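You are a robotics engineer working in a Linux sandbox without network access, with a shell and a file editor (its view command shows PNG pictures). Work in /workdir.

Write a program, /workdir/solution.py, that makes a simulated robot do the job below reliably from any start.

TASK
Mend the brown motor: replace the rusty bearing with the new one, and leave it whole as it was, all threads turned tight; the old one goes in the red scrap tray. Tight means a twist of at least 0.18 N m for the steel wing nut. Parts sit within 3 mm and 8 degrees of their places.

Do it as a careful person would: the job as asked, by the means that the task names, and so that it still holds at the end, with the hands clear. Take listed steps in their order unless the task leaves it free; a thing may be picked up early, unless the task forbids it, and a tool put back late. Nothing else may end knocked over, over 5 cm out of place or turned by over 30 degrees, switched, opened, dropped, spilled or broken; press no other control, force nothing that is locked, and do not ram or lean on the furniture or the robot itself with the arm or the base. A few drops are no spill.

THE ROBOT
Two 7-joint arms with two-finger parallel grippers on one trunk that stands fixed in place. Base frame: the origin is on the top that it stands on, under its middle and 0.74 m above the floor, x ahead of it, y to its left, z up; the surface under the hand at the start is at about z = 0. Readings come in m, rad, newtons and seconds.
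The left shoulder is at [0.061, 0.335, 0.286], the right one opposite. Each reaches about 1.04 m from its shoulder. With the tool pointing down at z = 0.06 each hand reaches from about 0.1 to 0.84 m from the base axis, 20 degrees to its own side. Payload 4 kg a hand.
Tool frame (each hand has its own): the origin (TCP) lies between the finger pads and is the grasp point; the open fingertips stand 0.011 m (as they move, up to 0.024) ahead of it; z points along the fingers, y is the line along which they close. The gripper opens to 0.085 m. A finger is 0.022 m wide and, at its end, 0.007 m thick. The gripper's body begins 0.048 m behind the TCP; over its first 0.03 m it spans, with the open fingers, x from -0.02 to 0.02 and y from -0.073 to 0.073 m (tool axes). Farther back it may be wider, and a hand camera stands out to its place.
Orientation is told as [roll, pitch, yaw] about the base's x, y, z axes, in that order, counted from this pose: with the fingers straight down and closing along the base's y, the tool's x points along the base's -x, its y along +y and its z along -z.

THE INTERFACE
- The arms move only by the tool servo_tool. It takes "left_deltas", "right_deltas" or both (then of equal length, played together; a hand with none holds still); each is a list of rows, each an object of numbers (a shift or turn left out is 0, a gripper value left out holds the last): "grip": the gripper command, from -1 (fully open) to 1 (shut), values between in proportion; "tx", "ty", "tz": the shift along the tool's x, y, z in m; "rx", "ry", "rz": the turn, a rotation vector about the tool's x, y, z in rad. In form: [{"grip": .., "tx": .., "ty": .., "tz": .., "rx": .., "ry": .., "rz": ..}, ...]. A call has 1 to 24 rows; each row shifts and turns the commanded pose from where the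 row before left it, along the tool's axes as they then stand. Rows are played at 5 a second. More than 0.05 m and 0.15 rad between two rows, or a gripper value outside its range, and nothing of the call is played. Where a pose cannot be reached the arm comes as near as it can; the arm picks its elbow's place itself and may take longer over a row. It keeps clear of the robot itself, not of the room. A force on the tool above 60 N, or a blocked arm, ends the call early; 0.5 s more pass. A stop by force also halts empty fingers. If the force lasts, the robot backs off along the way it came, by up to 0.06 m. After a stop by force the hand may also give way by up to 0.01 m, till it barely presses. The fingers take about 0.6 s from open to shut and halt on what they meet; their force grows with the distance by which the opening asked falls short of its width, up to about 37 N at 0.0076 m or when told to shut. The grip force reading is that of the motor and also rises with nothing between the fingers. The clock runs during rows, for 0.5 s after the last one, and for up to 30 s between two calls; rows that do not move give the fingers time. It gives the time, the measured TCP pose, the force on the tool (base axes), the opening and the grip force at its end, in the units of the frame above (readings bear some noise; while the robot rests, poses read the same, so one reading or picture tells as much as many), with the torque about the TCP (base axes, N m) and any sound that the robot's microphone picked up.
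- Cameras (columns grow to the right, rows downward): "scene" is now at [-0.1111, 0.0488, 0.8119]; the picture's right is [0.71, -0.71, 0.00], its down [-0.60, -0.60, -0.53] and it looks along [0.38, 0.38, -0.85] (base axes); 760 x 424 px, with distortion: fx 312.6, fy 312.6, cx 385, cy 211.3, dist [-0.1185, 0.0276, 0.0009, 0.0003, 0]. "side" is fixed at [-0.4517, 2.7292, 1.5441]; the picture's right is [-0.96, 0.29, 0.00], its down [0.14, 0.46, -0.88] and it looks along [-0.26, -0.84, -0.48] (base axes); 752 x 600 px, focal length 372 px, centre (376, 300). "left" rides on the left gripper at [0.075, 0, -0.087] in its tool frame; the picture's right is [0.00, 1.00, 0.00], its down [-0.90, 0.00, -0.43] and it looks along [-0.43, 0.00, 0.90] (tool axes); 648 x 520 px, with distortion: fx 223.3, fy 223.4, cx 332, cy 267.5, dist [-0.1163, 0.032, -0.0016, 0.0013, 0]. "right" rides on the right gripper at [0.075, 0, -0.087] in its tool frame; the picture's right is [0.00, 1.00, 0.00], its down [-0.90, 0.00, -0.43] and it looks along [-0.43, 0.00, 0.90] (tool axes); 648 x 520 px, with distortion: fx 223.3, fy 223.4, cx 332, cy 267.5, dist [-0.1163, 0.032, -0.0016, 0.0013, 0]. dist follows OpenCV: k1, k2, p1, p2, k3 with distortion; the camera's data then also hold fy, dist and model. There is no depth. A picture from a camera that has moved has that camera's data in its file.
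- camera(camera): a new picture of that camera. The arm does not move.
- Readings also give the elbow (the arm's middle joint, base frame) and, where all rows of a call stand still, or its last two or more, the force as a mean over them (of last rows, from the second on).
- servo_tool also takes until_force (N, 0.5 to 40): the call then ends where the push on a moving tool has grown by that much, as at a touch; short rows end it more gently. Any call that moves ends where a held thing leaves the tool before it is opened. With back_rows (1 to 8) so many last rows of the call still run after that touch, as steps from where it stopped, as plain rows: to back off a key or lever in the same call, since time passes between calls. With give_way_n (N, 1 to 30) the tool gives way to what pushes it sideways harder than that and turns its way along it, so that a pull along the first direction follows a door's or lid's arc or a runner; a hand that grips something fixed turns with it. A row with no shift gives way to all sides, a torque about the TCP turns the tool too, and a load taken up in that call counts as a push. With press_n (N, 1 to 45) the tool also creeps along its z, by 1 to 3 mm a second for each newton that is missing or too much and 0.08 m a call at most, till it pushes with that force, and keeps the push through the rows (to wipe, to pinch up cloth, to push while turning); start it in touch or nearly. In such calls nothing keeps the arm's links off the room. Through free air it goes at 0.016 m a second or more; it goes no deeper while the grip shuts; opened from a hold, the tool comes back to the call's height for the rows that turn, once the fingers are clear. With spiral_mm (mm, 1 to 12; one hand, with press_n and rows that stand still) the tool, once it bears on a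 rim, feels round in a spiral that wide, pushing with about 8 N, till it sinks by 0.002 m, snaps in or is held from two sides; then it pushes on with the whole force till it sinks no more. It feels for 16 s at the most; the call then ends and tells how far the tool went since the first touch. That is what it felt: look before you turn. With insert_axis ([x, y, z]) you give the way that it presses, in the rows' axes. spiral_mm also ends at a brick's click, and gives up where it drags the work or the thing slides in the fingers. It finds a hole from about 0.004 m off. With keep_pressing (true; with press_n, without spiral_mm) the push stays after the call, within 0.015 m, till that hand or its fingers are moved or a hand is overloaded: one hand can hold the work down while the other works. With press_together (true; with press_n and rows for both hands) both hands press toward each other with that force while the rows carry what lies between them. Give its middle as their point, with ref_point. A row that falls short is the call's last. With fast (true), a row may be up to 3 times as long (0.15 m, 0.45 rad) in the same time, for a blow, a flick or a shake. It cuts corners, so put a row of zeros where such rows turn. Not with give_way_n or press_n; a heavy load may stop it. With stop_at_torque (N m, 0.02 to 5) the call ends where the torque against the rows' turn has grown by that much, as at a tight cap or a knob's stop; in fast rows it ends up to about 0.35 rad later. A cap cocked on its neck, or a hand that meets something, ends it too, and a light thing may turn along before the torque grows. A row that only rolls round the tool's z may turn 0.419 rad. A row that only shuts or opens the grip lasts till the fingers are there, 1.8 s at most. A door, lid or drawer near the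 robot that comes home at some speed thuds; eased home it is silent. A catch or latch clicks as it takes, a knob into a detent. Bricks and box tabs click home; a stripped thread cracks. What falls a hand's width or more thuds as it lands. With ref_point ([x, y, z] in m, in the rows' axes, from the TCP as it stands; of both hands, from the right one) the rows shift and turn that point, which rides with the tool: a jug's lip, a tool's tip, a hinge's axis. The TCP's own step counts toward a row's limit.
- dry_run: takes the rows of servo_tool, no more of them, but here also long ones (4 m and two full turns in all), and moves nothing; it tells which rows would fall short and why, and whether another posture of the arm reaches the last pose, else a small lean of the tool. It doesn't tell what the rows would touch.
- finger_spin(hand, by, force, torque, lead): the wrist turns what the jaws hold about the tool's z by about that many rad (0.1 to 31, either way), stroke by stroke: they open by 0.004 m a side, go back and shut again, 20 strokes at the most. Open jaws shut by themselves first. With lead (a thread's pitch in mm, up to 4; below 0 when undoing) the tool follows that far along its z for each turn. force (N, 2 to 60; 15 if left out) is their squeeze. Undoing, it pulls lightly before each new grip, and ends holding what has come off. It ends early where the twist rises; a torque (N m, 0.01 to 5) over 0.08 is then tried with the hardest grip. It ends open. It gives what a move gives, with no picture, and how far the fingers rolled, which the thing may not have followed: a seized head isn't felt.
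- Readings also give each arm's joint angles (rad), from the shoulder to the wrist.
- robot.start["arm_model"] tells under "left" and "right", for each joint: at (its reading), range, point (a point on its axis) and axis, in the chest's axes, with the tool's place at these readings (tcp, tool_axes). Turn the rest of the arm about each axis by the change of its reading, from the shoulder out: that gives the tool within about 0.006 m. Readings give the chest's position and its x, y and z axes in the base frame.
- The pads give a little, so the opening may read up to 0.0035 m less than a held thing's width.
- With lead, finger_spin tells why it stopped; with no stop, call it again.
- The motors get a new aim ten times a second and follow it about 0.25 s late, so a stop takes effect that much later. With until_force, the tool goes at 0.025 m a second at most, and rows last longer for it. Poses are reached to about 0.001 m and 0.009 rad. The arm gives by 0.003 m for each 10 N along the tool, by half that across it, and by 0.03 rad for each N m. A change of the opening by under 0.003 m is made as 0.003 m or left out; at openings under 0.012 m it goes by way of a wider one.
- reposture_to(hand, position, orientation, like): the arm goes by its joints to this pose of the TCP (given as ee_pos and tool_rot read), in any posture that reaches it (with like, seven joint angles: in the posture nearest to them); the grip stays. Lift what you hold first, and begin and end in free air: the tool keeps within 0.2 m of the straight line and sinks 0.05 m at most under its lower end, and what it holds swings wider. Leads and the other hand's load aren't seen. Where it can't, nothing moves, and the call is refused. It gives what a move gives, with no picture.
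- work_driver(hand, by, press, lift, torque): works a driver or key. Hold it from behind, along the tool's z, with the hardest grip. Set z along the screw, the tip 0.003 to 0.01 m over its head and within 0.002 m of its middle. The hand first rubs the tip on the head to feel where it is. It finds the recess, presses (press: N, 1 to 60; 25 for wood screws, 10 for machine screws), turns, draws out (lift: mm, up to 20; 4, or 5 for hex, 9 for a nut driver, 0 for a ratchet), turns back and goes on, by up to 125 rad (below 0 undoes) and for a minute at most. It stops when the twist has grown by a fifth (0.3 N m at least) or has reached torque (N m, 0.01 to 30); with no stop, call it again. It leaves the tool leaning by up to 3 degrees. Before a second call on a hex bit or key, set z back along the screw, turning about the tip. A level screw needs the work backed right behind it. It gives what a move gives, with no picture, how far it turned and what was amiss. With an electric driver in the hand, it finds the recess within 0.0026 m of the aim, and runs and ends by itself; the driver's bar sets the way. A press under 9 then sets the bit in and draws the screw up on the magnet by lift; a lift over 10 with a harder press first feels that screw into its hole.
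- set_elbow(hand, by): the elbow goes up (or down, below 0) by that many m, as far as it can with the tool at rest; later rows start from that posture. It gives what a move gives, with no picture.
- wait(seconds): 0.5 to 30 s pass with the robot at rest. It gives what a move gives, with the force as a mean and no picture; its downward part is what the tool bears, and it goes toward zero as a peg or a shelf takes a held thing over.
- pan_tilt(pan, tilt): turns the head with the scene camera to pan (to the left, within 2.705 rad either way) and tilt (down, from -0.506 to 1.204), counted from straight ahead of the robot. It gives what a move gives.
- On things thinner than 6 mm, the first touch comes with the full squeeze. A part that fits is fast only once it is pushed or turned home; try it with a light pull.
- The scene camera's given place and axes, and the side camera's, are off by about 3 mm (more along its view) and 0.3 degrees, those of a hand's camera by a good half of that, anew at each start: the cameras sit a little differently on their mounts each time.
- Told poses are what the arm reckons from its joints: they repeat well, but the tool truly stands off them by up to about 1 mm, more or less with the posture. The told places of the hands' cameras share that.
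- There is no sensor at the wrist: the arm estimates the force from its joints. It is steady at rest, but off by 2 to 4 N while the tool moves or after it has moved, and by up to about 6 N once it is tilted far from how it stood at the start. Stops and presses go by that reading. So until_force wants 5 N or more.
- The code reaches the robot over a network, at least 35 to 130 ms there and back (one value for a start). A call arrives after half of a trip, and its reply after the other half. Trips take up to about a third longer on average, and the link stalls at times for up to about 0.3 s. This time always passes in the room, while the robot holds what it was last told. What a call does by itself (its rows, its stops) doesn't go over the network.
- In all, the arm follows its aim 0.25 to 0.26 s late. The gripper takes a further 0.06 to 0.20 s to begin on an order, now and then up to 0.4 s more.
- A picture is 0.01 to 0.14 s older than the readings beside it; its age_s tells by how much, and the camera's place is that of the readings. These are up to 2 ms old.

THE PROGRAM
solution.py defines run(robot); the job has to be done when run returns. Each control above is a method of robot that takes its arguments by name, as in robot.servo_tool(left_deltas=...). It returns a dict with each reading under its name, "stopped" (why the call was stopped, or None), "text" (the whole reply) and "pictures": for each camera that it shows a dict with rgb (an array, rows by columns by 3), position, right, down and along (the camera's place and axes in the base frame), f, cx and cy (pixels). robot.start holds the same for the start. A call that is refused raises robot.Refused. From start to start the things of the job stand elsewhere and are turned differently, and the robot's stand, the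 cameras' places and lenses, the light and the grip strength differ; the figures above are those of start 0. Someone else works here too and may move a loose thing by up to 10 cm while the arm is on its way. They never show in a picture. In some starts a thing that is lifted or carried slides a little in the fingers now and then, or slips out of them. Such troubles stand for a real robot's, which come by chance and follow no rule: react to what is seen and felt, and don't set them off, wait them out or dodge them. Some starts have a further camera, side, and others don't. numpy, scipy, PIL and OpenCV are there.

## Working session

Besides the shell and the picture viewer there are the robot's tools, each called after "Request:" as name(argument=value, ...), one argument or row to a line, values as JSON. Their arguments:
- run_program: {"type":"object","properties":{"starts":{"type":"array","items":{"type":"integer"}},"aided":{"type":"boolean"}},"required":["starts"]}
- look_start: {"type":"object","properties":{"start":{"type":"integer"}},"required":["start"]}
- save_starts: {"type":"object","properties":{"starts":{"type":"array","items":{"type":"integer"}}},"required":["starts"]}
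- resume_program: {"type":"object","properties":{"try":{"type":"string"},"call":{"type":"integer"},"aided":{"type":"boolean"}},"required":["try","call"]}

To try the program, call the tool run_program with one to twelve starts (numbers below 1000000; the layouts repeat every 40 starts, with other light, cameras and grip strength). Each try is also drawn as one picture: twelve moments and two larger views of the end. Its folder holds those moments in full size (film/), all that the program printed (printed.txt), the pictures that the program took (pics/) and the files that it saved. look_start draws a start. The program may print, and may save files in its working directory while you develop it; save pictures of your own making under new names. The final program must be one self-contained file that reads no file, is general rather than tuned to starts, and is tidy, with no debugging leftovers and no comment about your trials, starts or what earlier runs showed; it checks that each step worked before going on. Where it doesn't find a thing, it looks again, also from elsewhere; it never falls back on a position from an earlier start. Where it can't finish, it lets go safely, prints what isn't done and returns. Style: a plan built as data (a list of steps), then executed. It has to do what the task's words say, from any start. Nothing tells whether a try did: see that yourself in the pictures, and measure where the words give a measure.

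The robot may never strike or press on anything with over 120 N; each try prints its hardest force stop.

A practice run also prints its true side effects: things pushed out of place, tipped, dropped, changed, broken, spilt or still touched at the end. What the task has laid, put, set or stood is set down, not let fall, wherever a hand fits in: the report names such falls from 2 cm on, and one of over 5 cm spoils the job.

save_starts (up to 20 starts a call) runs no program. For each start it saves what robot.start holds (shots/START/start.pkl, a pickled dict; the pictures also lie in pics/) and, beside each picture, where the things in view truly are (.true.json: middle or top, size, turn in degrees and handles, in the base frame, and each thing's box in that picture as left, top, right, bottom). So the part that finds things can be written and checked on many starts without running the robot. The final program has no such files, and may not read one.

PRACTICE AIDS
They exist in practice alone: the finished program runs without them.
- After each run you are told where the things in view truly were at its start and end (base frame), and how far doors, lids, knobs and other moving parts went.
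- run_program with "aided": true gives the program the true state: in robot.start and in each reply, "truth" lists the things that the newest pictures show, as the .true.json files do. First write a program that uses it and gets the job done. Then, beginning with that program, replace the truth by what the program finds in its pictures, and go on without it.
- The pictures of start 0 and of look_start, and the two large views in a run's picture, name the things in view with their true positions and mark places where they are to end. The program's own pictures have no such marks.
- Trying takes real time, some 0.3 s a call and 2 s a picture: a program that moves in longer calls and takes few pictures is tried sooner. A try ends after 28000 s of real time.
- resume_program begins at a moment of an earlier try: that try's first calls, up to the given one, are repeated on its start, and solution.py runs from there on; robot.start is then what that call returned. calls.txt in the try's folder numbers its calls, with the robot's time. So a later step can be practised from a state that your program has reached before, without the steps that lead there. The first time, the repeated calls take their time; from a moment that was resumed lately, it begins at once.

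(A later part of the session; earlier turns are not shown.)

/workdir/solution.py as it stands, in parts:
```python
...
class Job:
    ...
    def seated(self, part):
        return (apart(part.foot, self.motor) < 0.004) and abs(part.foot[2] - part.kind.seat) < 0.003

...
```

Request:
run_program(
  starts=[1024,1025,1026,1027,1028,1029,1030,1031,1032,1033,1034,1035],
  aided=false,
)

```text
start 1024: the program ran to its end; ended at 1280 s after 620 calls; force stops 0; side effects: none; picture: runs/038_start1024/film.png
truly, at the start (base frame, m): new bearing middle [0.347, 0.469, 0.015], turned -130.0 degrees; motor top cover middle [0.484, 0.555, 0.072], turned -135.0 degrees; cream canopy middle [0.484, 0.555, 0.108], turned -135.0 degrees; steel wing nut middle [0.546, 0.494, 0.06], turned -135.0 degrees; steel wing nut middle [0.507, 0.639, 0.06], turned -135.0 degrees; steel wing nut middle [0.401, 0.533, 0.06], turned -135.0 degrees; red scrap tray top [0.226, 0.417, 0.013], turned -135.0 degrees; blue work t-shirt middle [0.258, 0.078, 0.044], its own corners (two of the hem, then the upper outer ends) [[0.186, 0.139, 0.003], [0.278, 0.084, 0.002], [0.113, 0.047, 0.012], [0.252, 0.168, 0.001]], the middle of its top edge [0.313, -0.021, 0.004], 12% lying open; bright starting coil middle [0.152, -0.11, 0.034], turned -45.0 degrees; dark running coil middle [0.103, -0.06, 0.034], turned -45.0 degrees; ceiling fan motor middle [0.484, 0.555, 0.071], turned -135.0 degrees; dark running coil middle [0.117, -0.145, 0.034], turned -45.0 degrees; ceiling fan job board middle [0.495, 0.544, 0.016], turned -135.0 degrees; bright starting coil middle [0.067, -0.095, 0.034], turned -45.0 degrees; red scrap tray middle [0.226, 0.417, 0.02], turned -135.0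 degrees; bright starting coil middle [0.081, -0.18, 0.034], turned -45.0 degrees
truly, at the end (base frame, m): new bearing middle [0.484, 0.556, 0.074], turned -131.0 degrees; motor top cover middle [0.484, 0.556, 0.072], turned -135.0 degrees; cream canopy middle [0.484, 0.556, 0.108], turned -140.0 degrees; steel wing nut middle [0.544, 0.494, 0.06], turned -60.0 degrees; steel wing nut middle [0.507, 0.639, 0.06], turned 114.0 degrees; steel wing nut middle [0.4, 0.534, 0.06], turned 108.0 degrees; rusty bearing middle [0.231, 0.421, 0.019], turned -113.0 degrees; red scrap tray top [0.226, 0.418, 0.013], turned -135.0 degrees; ceiling fan motor middle [0.484, 0.556, 0.071], turned -135.0 degrees; ceiling fan job board middle [0.495, 0.545, 0.016], turned -135.0 degrees; blue work t-shirt middle [0.258, 0.078, 0.044], its own corners (two of the hem, then the upper outer ends) [[0.186, 0.139, 0.003], [0.278, 0.084, 0.002], [0.113, 0.047, 0.012], [0.252, 0.168, 0.001]], the middle of its top edge [0.313, -0.021, 0.004], 12% lying open; red scrap tray middle [0.226, 0.418, 0.02], turned -135.0 degrees; bright starting coil middle [0.152, -0.11, 0.034], turned -45.0 degrees; dark running coil middle [0.103, -0.06, 0.034], turned -45.0 degrees; ceiling fan leaflet middle [0.689, 0.296, 0.133], turned -127.0 degrees; dark running coil middle [0.117, -0.145, 0.034], turned -45.0 degrees
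The motor is mended.

start 1025: the program ran to its end; ended at 1230 s after 591 calls; force stops 0; side effects: none; picture: runs/038_start1025/film.png
truly, at the start (base frame, m): new bearing middle [0.385, 0.42, 0.015], turned -146.0 degrees; motor top cover middle [0.484, 0.555, 0.072], turned -135.0 degrees; cream canopy middle [0.484, 0.555, 0.108], turned -135.0 degrees; steel wing nut middle [0.546, 0.494, 0.06], turned -135.0 degrees; steel wing nut middle [0.507, 0.639, 0.06], turned -135.0 degrees; steel wing nut middle [0.401, 0.533, 0.06], turned -135.0 degrees; red scrap tray top [0.251, 0.415, 0.013], turned 50.0 degrees; ceiling fan motor middle [0.484, 0.555, 0.071], turned -135.0 degrees; ceiling fan job board middle [0.495, 0.544, 0.016], turned -135.0 degrees; blue work t-shirt middle [0.258, 0.078, 0.044], its own corners (two of the hem, then the upper outer ends) [[0.186, 0.139, 0.003], [0.278, 0.084, 0.002], [0.113, 0.047, 0.012], [0.252, 0.168, 0.001]], the middle of its top edge [0.313, -0.021, 0.004], 12% lying open; red scrap tray middle [0.251, 0.415, 0.02], turned 50.0 degrees; bright starting coil middle [0.152, -0.11, 0.034], turned -45.0 degrees; dark running coil middle [0.103, -0.06, 0.034], turned -45.0 degrees
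truly, at the end (base frame, m): motor top cover middle [0.483, 0.553, 0.072], turned -135.0 degrees; cream canopy middle [0.483, 0.553, 0.108], turned -136.0 degrees; steel wing nut middle [0.543, 0.492, 0.06], turned 108.0 degrees; steel wing nut middle [0.505, 0.637, 0.06], turned 110.0 degrees; steel wing nut middle [0.398, 0.532, 0.06], turned 107.0 degrees; rusty bearing middle [0.255, 0.417, 0.019], turned -107.0 degrees; red scrap tray top [0.251, 0.415, 0.013], turned 50.0 degrees; ceiling fan motor middle [0.482, 0.554, 0.071], turned -135.0 degrees; ceiling fan job board middle [0.495, 0.544, 0.016], turned -135.0 degrees; blue work t-shirt middle [0.258, 0.078, 0.044], its own corners (two of the hem, then the upper outer ends) [[0.186, 0.139, 0.003], [0.278, 0.084, 0.002], [0.113, 0.047, 0.012], [0.252, 0.168, 0.001]], the middle of its top edge [0.313, -0.021, 0.004], 12% lying open; red scrap tray middle [0.251, 0.415, 0.02], turned 50.0 degrees; ceiling fan leaflet middle [0.735, 0.327, 0.133], turned -139.0 degrees; bright starting coil middle [0.152, -0.11, 0.034], turned -45.0 degrees; dark running coil middle [0.103, -0.06, 0.034], turned -45.0 degrees
The motor is mended.

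start 1026: the program ran to its end; ended at 1263 s after 593 calls; force stops 0; side effects: none; picture: runs/038_start1026/film.png
truly, at the start (base frame, m): new bearing middle [0.304, 0.591, 0.015], turned -79.0 degrees; motor top cover middle [0.484, 0.555, 0.072], turned -135.0 degrees; cream canopy middle [0.484, 0.555, 0.108], turned -135.0 degrees; steel wing nut middle [0.546, 0.494, 0.06], turned -135.0 degrees; steel wing nut middle [0.507, 0.639, 0.06], turned -135.0 degrees; steel wing nut middle [0.401, 0.533, 0.06], turned -135.0 degrees; red scrap tray top [0.267, 0.421, 0.013], turned 6.0 degrees; blue work t-shirt middle [0.258, 0.078, 0.044], its own corners (two of the hem, then the upper outer ends) [[0.186, 0.139, 0.003], [0.278, 0.084, 0.002], [0.113, 0.047, 0.012], [0.252, 0.168, 0.001]], the middle of its top edge [0.313, -0.021, 0.004], 12% lying open; ceiling fan motor middle [0.484, 0.555, 0.071], turned -135.0 degrees; bright starting coil middle [0.152, -0.11, 0.034], turned -45.0 degrees; red scrap tray middle [0.267, 0.421, 0.02], turned 6.0 degrees; dark running coil middle [0.103, -0.06, 0.034], turned -45.0 degrees; ceiling fan job board middle [0.495, 0.544, 0.016], turned -135.0 degrees; dark running coil middle [0.117, -0.145, 0.034], turned -45.0 degrees; bright starting coil middle [0.067, -0.095, 0.034], turned -45.0 degrees
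truly, at the end (base frame, m): motor top cover middle [0.482, 0.555, 0.072], turned -135.0 degrees; cream canopy middle [0.483, 0.555, 0.108], turned -137.0 degrees; steel wing nut middle [0.544, 0.493, 0.06], turned 143.0 degrees; steel wing nut middle [0.505, 0.638, 0.06], turned 158.0 degrees; steel wing nut middle [0.399, 0.532, 0.06], turned 134.0 degrees; rusty bearing middle [0.271, 0.424, 0.019], turned -117.0 degrees; red scrap tray top [0.267, 0.421, 0.013], turned 6.0 degrees; ceiling fan motor middle [0.483, 0.555, 0.071], turned -135.0 degrees; ceiling fan job board middle [0.495, 0.544, 0.016], turned -135.0 degrees; blue work t-shirt middle [0.258, 0.078, 0.044], its own corners (two of the hem, then the upper outer ends) [[0.186, 0.139, 0.003], [0.278, 0.084, 0.002], [0.113, 0.047, 0.012], [0.252, 0.168, 0.001]], the middle of its top edge [0.313, -0.021, 0.004], 12% lying open; red scrap tray middle [0.267, 0.421, 0.02], turned 6.0 degrees; bright starting coil middle [0.152, -0.11, 0.034], turned -45.0 degrees; ceiling fan leaflet middle [0.732, 0.339, 0.133], turned -128.0 degrees; dark running coil middle [0.103, -0.06, 0.034], turned -45.0 degrees; dark running coil middle [0.117, -0.145, 0.034], turned -45.0 degrees; bright starting coil middle [0.067, -0.095, 0.034], turned -45.0 degrees
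The motor is mended.

start 1027: the program ran to its end; ended at 1253 s after 605 calls; force stops 0; side effects: none; picture: runs/038_start1027/film.png
truly, at the start (base frame, m): new bearing middle [0.367, 0.481, 0.015], turned 116.0 degrees; motor top cover middle [0.484, 0.555, 0.072], turned -135.0 degrees; cream canopy middle [0.484, 0.555, 0.108], turned -135.0 degrees; steel wing nut middle [0.546, 0.494, 0.06], turned -135.0 degrees; steel wing nut middle [0.507, 0.639, 0.06], turned -135.0 degrees; steel wing nut middle [0.401, 0.533, 0.06], turned -135.0 degrees; red scrap tray top [0.226, 0.417, 0.013], turned -135.0 degrees; blue work t-shirt middle [0.258, 0.078, 0.044], its own corners (two of the hem, then the upper outer ends) [[0.186, 0.139, 0.003], [0.278, 0.084, 0.002], [0.113, 0.047, 0.012], [0.252, 0.168, 0.001]], the middle of its top edge [0.313, -0.021, 0.004], 12% lying open; ceiling fan motor middle [0.484, 0.555, 0.071], turned -135.0 degrees; bright starting coil middle [0.152, -0.11, 0.034], turned -45.0 degrees; dark running coil middle [0.103, -0.06, 0.034], turned -45.0 degrees; red scrap tray middle [0.226, 0.417, 0.02], turned -135.0 degrees; ceiling fan job board middle [0.495, 0.544, 0.016], turned -135.0 degrees; dark running coil middle [0.117, -0.145, 0.034], turned -45.0 degrees; bright starting coil middle [0.067, -0.095, 0.034], turned -45.0 degrees
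truly, at the end (base frame, m): motor top cover middle [0.483, 0.554, 0.072], turned -135.0 degrees; cream canopy middle [0.484, 0.554, 0.108], turned -137.0 degrees; steel wing nut middle [0.544, 0.492, 0.06], turned 107.0 degrees; steel wing nut middle [0.506, 0.637, 0.06], turned 112.0 degrees; steel wing nut middle [0.399, 0.532, 0.06], turned 121.0 degrees; rusty bearing middle [0.235, 0.421, 0.019], turned -113.0 degrees; red scrap tray top [0.226, 0.417, 0.013], turned -135.0 degrees; ceiling fan motor middle [0.483, 0.553, 0.071], turned -135.0 degrees; ceiling fan job board middle [0.495, 0.544, 0.016], turned -135.0 degrees; blue work t-shirt middle [0.258, 0.078, 0.044], its own corners (two of the hem, then the upper outer ends) [[0.186, 0.139, 0.003], [0.278, 0.084, 0.002], [0.113, 0.047, 0.012], [0.252, 0.168, 0.001]], the middle of its top edge [0.313, -0.021, 0.004], 12% lying open; red scrap tray middle [0.226, 0.417, 0.02], turned -135.0 degrees; bright starting coil middle [0.152, -0.11, 0.034], turned -45.0 degrees; ceiling fan leaflet middle [0.695, 0.29, 0.133], turned -144.0 degrees; dark running coil middle [0.103, -0.06, 0.034], turned -45.0 degrees; dark running coil middle [0.117, -0.145, 0.034], turned -45.0 degrees; bright starting coil middle [0.067, -0.095, 0.034], turned -45.0 degrees
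The motor is mended.

start 1028: the program ran to its end; ended at 1450 s after 701 calls; force stops 0; side effects: none; picture: runs/038_start1028/film.png
truly, at the start (base frame, m): new bearing middle [0.322, 0.632, 0.01], turned 155.0 degrees; motor top cover middle [0.484, 0.555, 0.072], turned -135.0 degrees; cream canopy middle [0.484, 0.555, 0.108], turned -135.0 degrees; steel wing nut middle [0.546, 0.494, 0.06], turned -135.0 degrees; steel wing nut middle [0.507, 0.639, 0.06], turned -135.0 degrees; steel wing nut middle [0.401, 0.533, 0.06], turned -135.0 degrees; red scrap tray top [0.226, 0.417, 0.013], turned -135.0 degrees; blue work t-shirt middle [0.258, 0.078, 0.044], its own corners (two of the hem, then the upper outer ends) [[0.186, 0.139, 0.003], [0.278, 0.084, 0.002], [0.113, 0.047, 0.012], [0.252, 0.168, 0.001]], the middle of its top edge [0.313, -0.021, 0.004], 12% lying open; ceiling fan motor middle [0.484, 0.555, 0.071], turned -135.0 degrees; ceiling fan job board middle [0.495, 0.544, 0.016], turned -135.0 degrees; red scrap tray middle [0.226, 0.417, 0.02], turned -135.0 degrees; bright starting coil middle [0.152, -0.11, 0.034], turned -45.0 degrees; dark running coil middle [0.103, -0.06, 0.034], turned -45.0 degrees; ceiling fan leaflet middle [0.721, 0.353, 0.133], turned -136.0 degrees; dark running coil middle [0.117, -0.145, 0.034], turned -45.0 degrees; bright starting coil middle [0.081, -0.18, 0.034], turned -45.0 degrees
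truly, at the end (base frame, m): new bearing middle [0.483, 0.555, 0.074], turned 128.0 degrees; motor top cover middle [0.483, 0.555, 0.072], turned -136.0 degrees; cream canopy middle [0.484, 0.554, 0.108], turned -140.0 degrees; steel wing nut middle [0.544, 0.493, 0.06], turned -70.0 degrees; steel wing nut middle [0.507, 0.638, 0.06], turned 112.0 degrees; steel wing nut middle [0.4, 0.533, 0.06], turned 92.0 degrees; rusty bearing middle [0.23, 0.421, 0.019], turned -112.0 degrees; red scrap tray top [0.227, 0.417, 0.013], turned -135.0 degrees; ceiling fan motor middle [0.484, 0.555, 0.071], turned -135.0 degrees; ceiling fan job board middle [0.495, 0.545, 0.016], turned -135.0 degrees; blue work t-shirt middle [0.258, 0.078, 0.044], its own corners (two of the hem, then the upper outer ends) [[0.186, 0.139, 0.003], [0.278, 0.084, 0.002], [0.113, 0.047, 0.012], [0.252, 0.168, 0.001]], the middle of its top edge [0.313, -0.021, 0.004], 12% lying open; red scrap tray middle [0.227, 0.417, 0.02], turned -135.0 degrees; bright starting coil middle [0.152, -0.11, 0.034], turned -45.0 degrees; ceiling fan leaflet middle [0.721, 0.353, 0.133], turned -136.0 degrees; dark running coil middle [0.103, -0.06, 0.034], turned -45.0 degrees; dark running coil middle [0.117, -0.145, 0.034], turned -45.0 degrees
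fit the new bearing: stopped in row 1 (left hand): the held thing left the tool; the commanded pose is now the measured one
freeing the hand: the new bearing slipped out
fit the new bearing: the fingers met something beside the new bearing
The motor is mended.

start 1029: the program ran to its end; ended at 1271 s after 624 calls; force stops 0; side effects: none; picture: runs/038_start1029/film.png
truly, at the start (base frame, m): new bearing middle [0.586, 0.462, 0.015], turned -148.0 degrees; motor top cover middle [0.484, 0.555, 0.072], turned -135.0 degrees; cream canopy middle [0.484, 0.555, 0.108], turned -135.0 degrees; steel wing nut middle [0.546, 0.494, 0.06], turned -135.0 degrees; steel wing nut middle [0.507, 0.639, 0.06], turned -135.0 degrees; steel wing nut middle [0.401, 0.533, 0.06], turned -135.0 degrees; red scrap tray top [0.303, 0.411, 0.013], turned -12.0 degrees; blue work t-shirt middle [0.258, 0.078, 0.044], its own corners (two of the hem, then the upper outer ends) [[0.186, 0.139, 0.003], [0.278, 0.084, 0.002], [0.113, 0.047, 0.012], [0.252, 0.168, 0.001]], the middle of its top edge [0.313, -0.021, 0.004], 12% lying open; ceiling fan motor middle [0.484, 0.555, 0.071], turned -135.0 degrees; red scrap tray middle [0.303, 0.411, 0.02], turned -12.0 degrees; bright starting coil middle [0.152, -0.11, 0.034], turned -45.0 degrees; ceiling fan job board middle [0.495, 0.544, 0.016], turned -135.0 degrees; dark running coil middle [0.103, -0.06, 0.034], turned -45.0 degrees; dark running coil middle [0.117, -0.145, 0.034], turned -45.0 degrees; ceiling fan leaflet middle [0.711, 0.314, 0.133], turned -139.0 degrees; bright starting coil middle [0.067, -0.095, 0.034], turned -45.0 degrees
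truly, at the end (base frame, m): motor top cover middle [0.482, 0.555, 0.072], turned -136.0 degrees; cream canopy middle [0.483, 0.554, 0.108], turned -136.0 degrees; steel wing nut middle [0.543, 0.493, 0.06], turned 132.0 degrees; steel wing nut middle [0.507, 0.638, 0.06], turned 122.0 degrees; steel wing nut middle [0.399, 0.534, 0.06], turned 141.0 degrees; rusty bearing middle [0.31, 0.413, 0.019], turned -127.0 degrees; red scrap tray top [0.303, 0.411, 0.013], turned -12.0 degrees; ceiling fan motor middle [0.483, 0.555, 0.071], turned -136.0 degrees; ceiling fan job board middle [0.495, 0.544, 0.016], turned -135.0 degrees; blue work t-shirt middle [0.258, 0.078, 0.044], its own corners (two of the hem, then the upper outer ends) [[0.186, 0.139, 0.003], [0.278, 0.084, 0.002], [0.113, 0.047, 0.012], [0.252, 0.168, 0.001]], the middle of its top edge [0.313, -0.021, 0.004], 12% lying open; red scrap tray middle [0.303, 0.411, 0.02], turned -12.0 degrees; ceiling fan leaflet middle [0.711, 0.314, 0.133], turned -139.0 degrees; bright starting coil middle [0.152, -0.11, 0.034], turned -45.0 degrees; dark running coil middle [0.103, -0.06, 0.034], turned -45.0 degrees; dark running coil middle [0.117, -0.145, 0.034], turned -45.0 degrees; bright starting coil middle [0.067, -0.095, 0.034], turned -45.0 degrees
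The motor is mended.

start 1030: the program ran to its end; ended at 1402 s after 684 calls; force stops 0; side effects: none; picture: runs/038_start1030/film.png
truly, at the start (base frame, m): new bearing middle [0.392, 0.686, 0.013], turned 175.0 degrees; motor top cover middle [0.484, 0.555, 0.072], turned -135.0 degrees; cream canopy middle [0.484, 0.555, 0.108], turned -135.0 degrees; steel wing nut middle [0.546, 0.494, 0.06], turned -135.0 degrees; steel wing nut middle [0.507, 0.639, 0.06], turned -135.0 degrees; steel wing nut middle [0.401, 0.533, 0.06], turned -135.0 degrees; red scrap tray top [0.214, 0.453, 0.013], turned -30.0 degrees; blue work t-shirt middle [0.258, 0.078, 0.044], its own corners (two of the hem, then the upper outer ends) [[0.186, 0.139, 0.003], [0.278, 0.084, 0.002], [0.113, 0.047, 0.012], [0.252, 0.168, 0.001]], the middle of its top edge [0.313, -0.021, 0.004], 12% lying open; ceiling fan motor middle [0.484, 0.555, 0.071], turned -135.0 degrees; red scrap tray middle [0.214, 0.453, 0.02], turned -30.0 degrees; ceiling fan job board middle [0.495, 0.544, 0.016], turned -135.0 degrees; bright starting coil middle [0.152, -0.11, 0.034], turned -45.0 degrees; dark running coil middle [0.103, -0.06, 0.034], turned -45.0 degrees
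truly, at the end (base frame, m): new bearing middle [0.484, 0.555, 0.074], turned 169.0 degrees; motor top cover middle [0.483, 0.556, 0.072], turned -136.0 degrees; cream canopy middle [0.484, 0.556, 0.108], turned -137.0 degrees; steel wing nut middle [0.543, 0.493, 0.06], turned 116.0 degrees; steel wing nut middle [0.507, 0.638, 0.06], turned 105.0 degrees; steel wing nut middle [0.399, 0.534, 0.06], turned 109.0 degrees; rusty bearing middle [0.233, 0.449, 0.019], turned -111.0 degrees; red scrap tray top [0.215, 0.451, 0.013], turned -30.0 degrees; ceiling fan motor middle [0.483, 0.555, 0.071], turned -136.0 degrees; ceiling fan job board middle [0.495, 0.545, 0.016], turned -135.0 degrees; blue work t-shirt middle [0.258, 0.078, 0.044], its own corners (two of the hem, then the upper outer ends) [[0.186, 0.139, 0.003], [0.278, 0.084, 0.002], [0.113, 0.047, 0.012], [0.252, 0.168, 0.001]], the middle of its top edge [0.313, -0.021, 0.004], 12% lying open; red scrap tray middle [0.215, 0.451, 0.02], turned -30.0 degrees; ceiling fan leaflet middle [0.684, 0.301, 0.133], turned -133.0 degrees; bright starting coil middle [0.152, -0.11, 0.034], turned -45.0 degrees; dark running coil middle [0.103, -0.06, 0.034], turned -45.0 degrees
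The motor is mended.

start 1031: the program ran to its end; ended at 1356 s after 663 calls; force stops 0; side effects: none; picture: runs/038_start1031/film.png
truly, at the start (base frame, m): new bearing middle [0.352, 0.633, 0.015], turned 127.0 degrees; motor top cover middle [0.484, 0.555, 0.072], turned -135.0 degrees; cream canopy middle [0.484, 0.555, 0.108], turned -135.0 degrees; steel wing nut middle [0.546, 0.494, 0.06], turned -135.0 degrees; steel wing nut middle [0.507, 0.639, 0.06], turned -135.0 degrees; steel wing nut middle [0.401, 0.533, 0.06], turned -135.0 degrees; red scrap tray top [0.226, 0.417, 0.013], turned -135.0 degrees; blue work t-shirt middle [0.258, 0.078, 0.044], its own corners (two of the hem, then the upper outer ends) [[0.186, 0.139, 0.003], [0.278, 0.084, 0.002], [0.113, 0.047, 0.012], [0.252, 0.168, 0.001]], the middle of its top edge [0.313, -0.021, 0.004], 12% lying open; ceiling fan motor middle [0.484, 0.555, 0.071], turned -135.0 degrees; bright starting coil middle [0.152, -0.11, 0.034], turned -45.0 degrees; ceiling fan job board middle [0.495, 0.544, 0.016], turned -135.0 degrees; dark running coil middle [0.103, -0.06, 0.034], turned -45.0 degrees; ceiling fan leaflet middle [0.688, 0.305, 0.133], turned -131.0 degrees; red scrap tray middle [0.226, 0.417, 0.02], turned -135.0 degrees; dark running coil middle [0.117, -0.145, 0.034], turned -45.0 degrees; bright starting coil middle [0.067, -0.095, 0.034], turned -45.0 degrees
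truly, at the end (base frame, m): motor top cover middle [0.484, 0.556, 0.072], turned -136.0 degrees; cream canopy middle [0.484, 0.556, 0.108], turned -133.0 degrees; steel wing nut middle [0.544, 0.494, 0.06], turned 131.0 degrees; steel wing nut middle [0.507, 0.639, 0.06], turned 146.0 degrees; steel wing nut middle [0.4, 0.534, 0.06], turned 147.0 degrees; rusty bearing middle [0.231, 0.421, 0.019], turned -124.0 degrees; red scrap tray top [0.226, 0.417, 0.013], turned -135.0 degrees; ceiling fan motor middle [0.484, 0.556, 0.071], turned -136.0 degrees; ceiling fan job board middle [0.495, 0.545, 0.016], turned -135.0 degrees; blue work t-shirt middle [0.258, 0.078, 0.044], its own corners (two of the hem, then the upper outer ends) [[0.186, 0.139, 0.003], [0.278, 0.084, 0.002], [0.113, 0.047, 0.012], [0.252, 0.168, 0.001]], the middle of its top edge [0.313, -0.021, 0.004], 12% lying open; red scrap tray middle [0.226, 0.417, 0.02], turned -135.0 degrees; ceiling fan leaflet middle [0.688, 0.305, 0.133], turned -131.0 degrees; bright starting coil middle [0.152, -0.11, 0.034], turned -45.0 degrees; dark running coil middle [0.103, -0.06, 0.034], turned -45.0 degrees; dark running coil middle [0.117, -0.145, 0.034], turned -45.0 degrees; bright starting coil middle [0.067, -0.095, 0.034], turned -45.0 degrees
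set the second wing nut on its stud: the second wing nut does not go onto its stud
The motor is mended.

start 1032: the program ran to its end; ended at 1282 s after 635 calls; force stops 0; side effects: none; picture: runs/038_start1032/film.png
truly, at the start (base frame, m): new bearing middle [0.407, 0.675, 0.015], turned -179.0 degrees; motor top cover middle [0.484, 0.555, 0.072], turned -135.0 degrees; cream canopy middle [0.484, 0.555, 0.108], turned -135.0 degrees; steel wing nut middle [0.546, 0.494, 0.06], turned -135.0 degrees; steel wing nut middle [0.507, 0.639, 0.06], turned -135.0 degrees; steel wing nut middle [0.401, 0.533, 0.06], turned -135.0 degrees; red scrap tray top [0.226, 0.417, 0.013], turned -135.0 degrees; blue work t-shirt middle [0.258, 0.078, 0.044], its own corners (two of the hem, then the upper outer ends) [[0.186, 0.139, 0.003], [0.278, 0.084, 0.002], [0.113, 0.047, 0.012], [0.252, 0.168, 0.001]], the middle of its top edge [0.313, -0.021, 0.004], 12% lying open; ceiling fan motor middle [0.484, 0.555, 0.071], turned -135.0 degrees; ceiling fan job board middle [0.495, 0.544, 0.016], turned -135.0 degrees; bright starting coil middle [0.152, -0.11, 0.034], turned -45.0 degrees; dark running coil middle [0.103, -0.06, 0.034], turned -45.0 degrees; red scrap tray middle [0.226, 0.417, 0.02], turned -135.0 degrees; dark running coil middle [0.117, -0.145, 0.034], turned -45.0 degrees; bright starting coil middle [0.067, -0.095, 0.034], turned -45.0 degrees
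truly, at the end (base frame, m): new bearing middle [0.483, 0.554, 0.074], turned -179.0 degrees; motor top cover middle [0.484, 0.554, 0.072], turned -136.0 degrees; cream canopy middle [0.484, 0.554, 0.108], turned -134.0 degrees; steel wing nut middle [0.543, 0.491, 0.06], turned 123.0 degrees; steel wing nut middle [0.508, 0.637, 0.06], turned 136.0 degrees; steel wing nut middle [0.399, 0.534, 0.06], turned 105.0 degrees; rusty bearing middle [0.231, 0.419, 0.019], turned -119.0 degrees; red scrap tray top [0.226, 0.417, 0.013], turned -135.0 degrees; ceiling fan motor middle [0.483, 0.554, 0.071], turned -136.0 degrees; ceiling fan job board middle [0.495, 0.544, 0.016], turned -135.0 degrees; blue work t-shirt middle [0.258, 0.078, 0.044], its own corners (two of the hem, then the upper outer ends) [[0.186, 0.139, 0.003], [0.278, 0.084, 0.002], [0.113, 0.047, 0.012], [0.252, 0.168, 0.001]], the middle of its top edge [0.313, -0.021, 0.004], 12% lying open; red scrap tray middle [0.226, 0.417, 0.02], turned -135.0 degrees; bright starting coil middle [0.152, -0.11, 0.034], turned -45.0 degrees; ceiling fan leaflet middle [0.724, 0.302, 0.133], turned -126.0 degrees; dark running coil middle [0.103, -0.06, 0.034], turned -45.0 degrees; dark running coil middle [0.117, -0.145, 0.034], turned -45.0 degrees
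The motor is mended.

start 1033: the program ran to its end; ended at 1327 s after 642 calls; force stops 0; side effects: none; picture: runs/038_start1033/film.png
truly, at the start (base frame, m): new bearing middle [0.421, 0.681, 0.015], turned 55.0 degrees; motor top cover middle [0.484, 0.555, 0.072], turned -135.0 degrees; cream canopy middle [0.484, 0.555, 0.108], turned -135.0 degrees; steel wing nut middle [0.546, 0.494, 0.06], turned -135.0 degrees; steel wing nut middle [0.507, 0.639, 0.06], turned -135.0 degrees; steel wing nut middle [0.401, 0.533, 0.06], turned -135.0 degrees; red scrap tray top [0.226, 0.417, 0.013], turned -135.0 degrees; blue work t-shirt middle [0.258, 0.078, 0.044], its own corners (two of the hem, then the upper outer ends) [[0.186, 0.139, 0.003], [0.278, 0.084, 0.002], [0.113, 0.047, 0.012], [0.252, 0.168, 0.001]], the middle of its top edge [0.313, -0.021, 0.004], 12% lying open; ceiling fan motor middle [0.484, 0.555, 0.071], turned -135.0 degrees; bright starting coil middle [0.152, -0.11, 0.034], turned -45.0 degrees; ceiling fan job board middle [0.495, 0.544, 0.016], turned -135.0 degrees; dark running coil middle [0.103, -0.06, 0.034], turned -45.0 degrees; red scrap tray middle [0.226, 0.417, 0.02], turned -135.0 degrees
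truly, at the end (base frame, m): new bearing middle [0.484, 0.555, 0.074], turned 54.0 degrees; motor top cover middle [0.484, 0.555, 0.072], turned -135.0 degrees; cream canopy middle [0.483, 0.555, 0.108], turned -137.0 degrees; steel wing nut middle [0.544, 0.493, 0.06], turned 129.0 degrees; steel wing nut middle [0.507, 0.638, 0.06], turned 107.0 degrees; steel wing nut middle [0.4, 0.533, 0.06], turned 107.0 degrees; rusty bearing middle [0.233, 0.421, 0.019], turned -117.0 degrees; red scrap tray top [0.227, 0.417, 0.013], turned -135.0 degrees; ceiling fan motor middle [0.484, 0.554, 0.071], turned -136.0 degrees; ceiling fan job board middle [0.495, 0.544, 0.016], turned -135.0 degrees; blue work t-shirt middle [0.258, 0.078, 0.044], its own corners (two of the hem, then the upper outer ends) [[0.186, 0.139, 0.003], [0.278, 0.084, 0.002], [0.113, 0.047, 0.012], [0.252, 0.168, 0.001]], the middle of its top edge [0.313, -0.021, 0.004], 12% lying open; red scrap tray middle [0.227, 0.417, 0.02], turned -135.0 degrees; ceiling fan leaflet middle [0.722, 0.296, 0.133], turned -150.0 degrees; bright starting coil middle [0.152, -0.11, 0.034], turned -45.0 degrees; dark running coil middle [0.103, -0.06, 0.034], turned -45.0 degrees
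The motor is mended.

start 1034: the program ran to its end; ended at 1297 s after 607 calls; force stops 0; side effects: none; picture: runs/038_start1034/film.png
truly, at the start (base frame, m): new bearing middle [0.341, 0.485, 0.015], turned 55.0 degrees; motor top cover middle [0.484, 0.555, 0.072], turned -135.0 degrees; cream canopy middle [0.484, 0.555, 0.108], turned -135.0 degrees; steel wing nut middle [0.546, 0.494, 0.06], turned -135.0 degrees; steel wing nut middle [0.507, 0.639, 0.06], turned -135.0 degrees; steel wing nut middle [0.401, 0.533, 0.06], turned -135.0 degrees; red scrap tray top [0.226, 0.417, 0.013], turned -135.0 degrees; blue work t-shirt middle [0.258, 0.078, 0.044], its own corners (two of the hem, then the upper outer ends) [[0.186, 0.139, 0.003], [0.278, 0.084, 0.002], [0.113, 0.047, 0.012], [0.252, 0.168, 0.001]], the middle of its top edge [0.313, -0.021, 0.004], 12% lying open; ceiling fan motor middle [0.484, 0.555, 0.071], turned -135.0 degrees; bright starting coil middle [0.152, -0.11, 0.034], turned -45.0 degrees; ceiling fan job board middle [0.495, 0.544, 0.016], turned -135.0 degrees; dark running coil middle [0.103, -0.06, 0.034], turned -45.0 degrees; dark running coil middle [0.117, -0.145, 0.034], turned -45.0 degrees; red scrap tray middle [0.226, 0.417, 0.02], turned -135.0 degrees; bright starting coil middle [0.067, -0.095, 0.034], turned -45.0 degrees
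truly, at the end (base frame, m): motor top cover middle [0.484, 0.557, 0.072], turned -135.0 degrees; cream canopy middle [0.483, 0.555, 0.108], turned -138.0 degrees; steel wing nut middle [0.545, 0.494, 0.06], turned 117.0 degrees; steel wing nut middle [0.507, 0.639, 0.06], turned 120.0 degrees; steel wing nut middle [0.4, 0.534, 0.06], turned 107.0 degrees; rusty bearing middle [0.233, 0.422, 0.019], turned -118.0 degrees; red scrap tray top [0.227, 0.418, 0.013], turned -135.0 degrees; ceiling fan motor middle [0.484, 0.556, 0.071], turned -135.0 degrees; ceiling fan job board middle [0.495, 0.545, 0.016], turned -135.0 degrees; blue work t-shirt middle [0.258, 0.078, 0.044], its own corners (two of the hem, then the upper outer ends) [[0.186, 0.139, 0.003], [0.278, 0.084, 0.002], [0.113, 0.047, 0.012], [0.252, 0.168, 0.001]], the middle of its top edge [0.313, -0.021, 0.004], 12% lying open; red scrap tray middle [0.227, 0.418, 0.02], turned -135.0 degrees; bright starting coil middle [0.152, -0.11, 0.034], turned -45.0 degrees; ceiling fan leaflet middle [0.697, 0.286, 0.133], turned -126.0 degrees; dark running coil middle [0.103, -0.06, 0.034], turned -45.0 degrees; dark running coil middle [0.117, -0.145, 0.034], turned -45.0 degrees; bright starting coil middle [0.067, -0.095, 0.034], turned -45.0 degrees
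The motor is mended.

start 1035: the program ran to its end; ended at 1321 s after 622 calls; force stops 0; side effects: none; picture: runs/038_start1035/film.png
truly, at the start (base frame, m): new bearing middle [0.61, 0.455, 0.015], turned 79.0 degrees; motor top cover middle [0.484, 0.555, 0.072], turned -135.0 degrees; cream canopy middle [0.484, 0.555, 0.108], turned -135.0 degrees; steel wing nut middle [0.546, 0.494, 0.06], turned -135.0 degrees; steel wing nut middle [0.507, 0.639, 0.06], turned -135.0 degrees; steel wing nut middle [0.401, 0.533, 0.06], turned -135.0 degrees; red scrap tray top [0.234, 0.446, 0.013], turned 17.0 degrees; blue work t-shirt middle [0.258, 0.078, 0.044], its own corners (two of the hem, then the upper outer ends) [[0.186, 0.139, 0.003], [0.278, 0.084, 0.002], [0.113, 0.047, 0.012], [0.252, 0.168, 0.001]], the middle of its top edge [0.313, -0.021, 0.004], 12% lying open; ceiling fan motor middle [0.484, 0.555, 0.071], turned -135.0 degrees; ceiling fan job board middle [0.495, 0.544, 0.016], turned -135.0 degrees; red scrap tray middle [0.234, 0.446, 0.02], turned 17.0 degrees; bright starting coil middle [0.152, -0.11, 0.034], turned -45.0 degrees; dark running coil middle [0.103, -0.06, 0.034], turned -45.0 degrees; dark running coil middle [0.117, -0.145, 0.034], turned -45.0 degrees; bright starting coil middle [0.067, -0.095, 0.034], turned -45.0 degrees; ceiling fan leaflet middle [0.738, 0.359, 0.133], turned -130.0 degrees
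truly, at the end (base frame, m): new bearing middle [0.483, 0.555, 0.074], turned 78.0 degrees; motor top cover middle [0.483, 0.555, 0.072], turned -135.0 degrees; cream canopy middle [0.483, 0.555, 0.108], turned -134.0 degrees; steel wing nut middle [0.544, 0.494, 0.06], turned 129.0 degrees; steel wing nut middle [0.506, 0.639, 0.06], turned 131.0 degrees; steel wing nut middle [0.399, 0.534, 0.06], turned 133.0 degrees; rusty bearing middle [0.239, 0.453, 0.019], turned -111.0 degrees; red scrap tray top [0.234, 0.447, 0.013], turned 17.0 degrees; ceiling fan motor middle [0.483, 0.556, 0.071], turned -136.0 degrees; ceiling fan job board middle [0.495, 0.545, 0.016], turned -135.0 degrees; blue work t-shirt middle [0.258, 0.078, 0.044], its own corners (two of the hem, then the upper outer ends) [[0.186, 0.139, 0.003], [0.278, 0.084, 0.002], [0.113, 0.047, 0.012], [0.252, 0.168, 0.001]], the middle of its top edge [0.313, -0.021, 0.004], 12% lying open; red scrap tray middle [0.234, 0.447, 0.02], turned 17.0 degrees; bright starting coil middle [0.152, -0.11, 0.034], turned -45.0 degrees; ceiling fan leaflet middle [0.738, 0.359, 0.133], turned -130.0 degrees; dark running coil middle [0.103, -0.06, 0.034], turned -45.0 degrees; dark running coil middle [0.117, -0.145, 0.034], turned -45.0 degrees
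The motor is mended.
```

```bash
cd /workdir
md5sum solution.py final_v2.py; python3 dev/seated.py 038_start1025 038_start1026 038_start1027 038_start1029 038_start1031 038_start1034 && python3 -c "
import cv2; i=cv2.imread('v/a.png'); cv2.imwrite('v/a.png',cv2.resize(i,None,fx=0.7,fy=0.7,interpolation=cv2.INTER_AREA))"
```

```text
aec919861e5dbbe27ed4480280b82908  solution.py
aec919861e5dbbe27ed4480280b82908  final_v2.py
038_start1025 rusty best 289 0.43 new best 361 0.96
038_start1026 rusty best 291 0.18 new best 350 0.85
038_start1027 rusty best 291 0.39 new best 366 0.93
038_start1029 rusty best 311 0.16 new best 382 0.88
038_start1031 rusty best 290 0.3 new best 357 0.96
038_start1034 rusty best 289 0.31 new best 350 0.88
```

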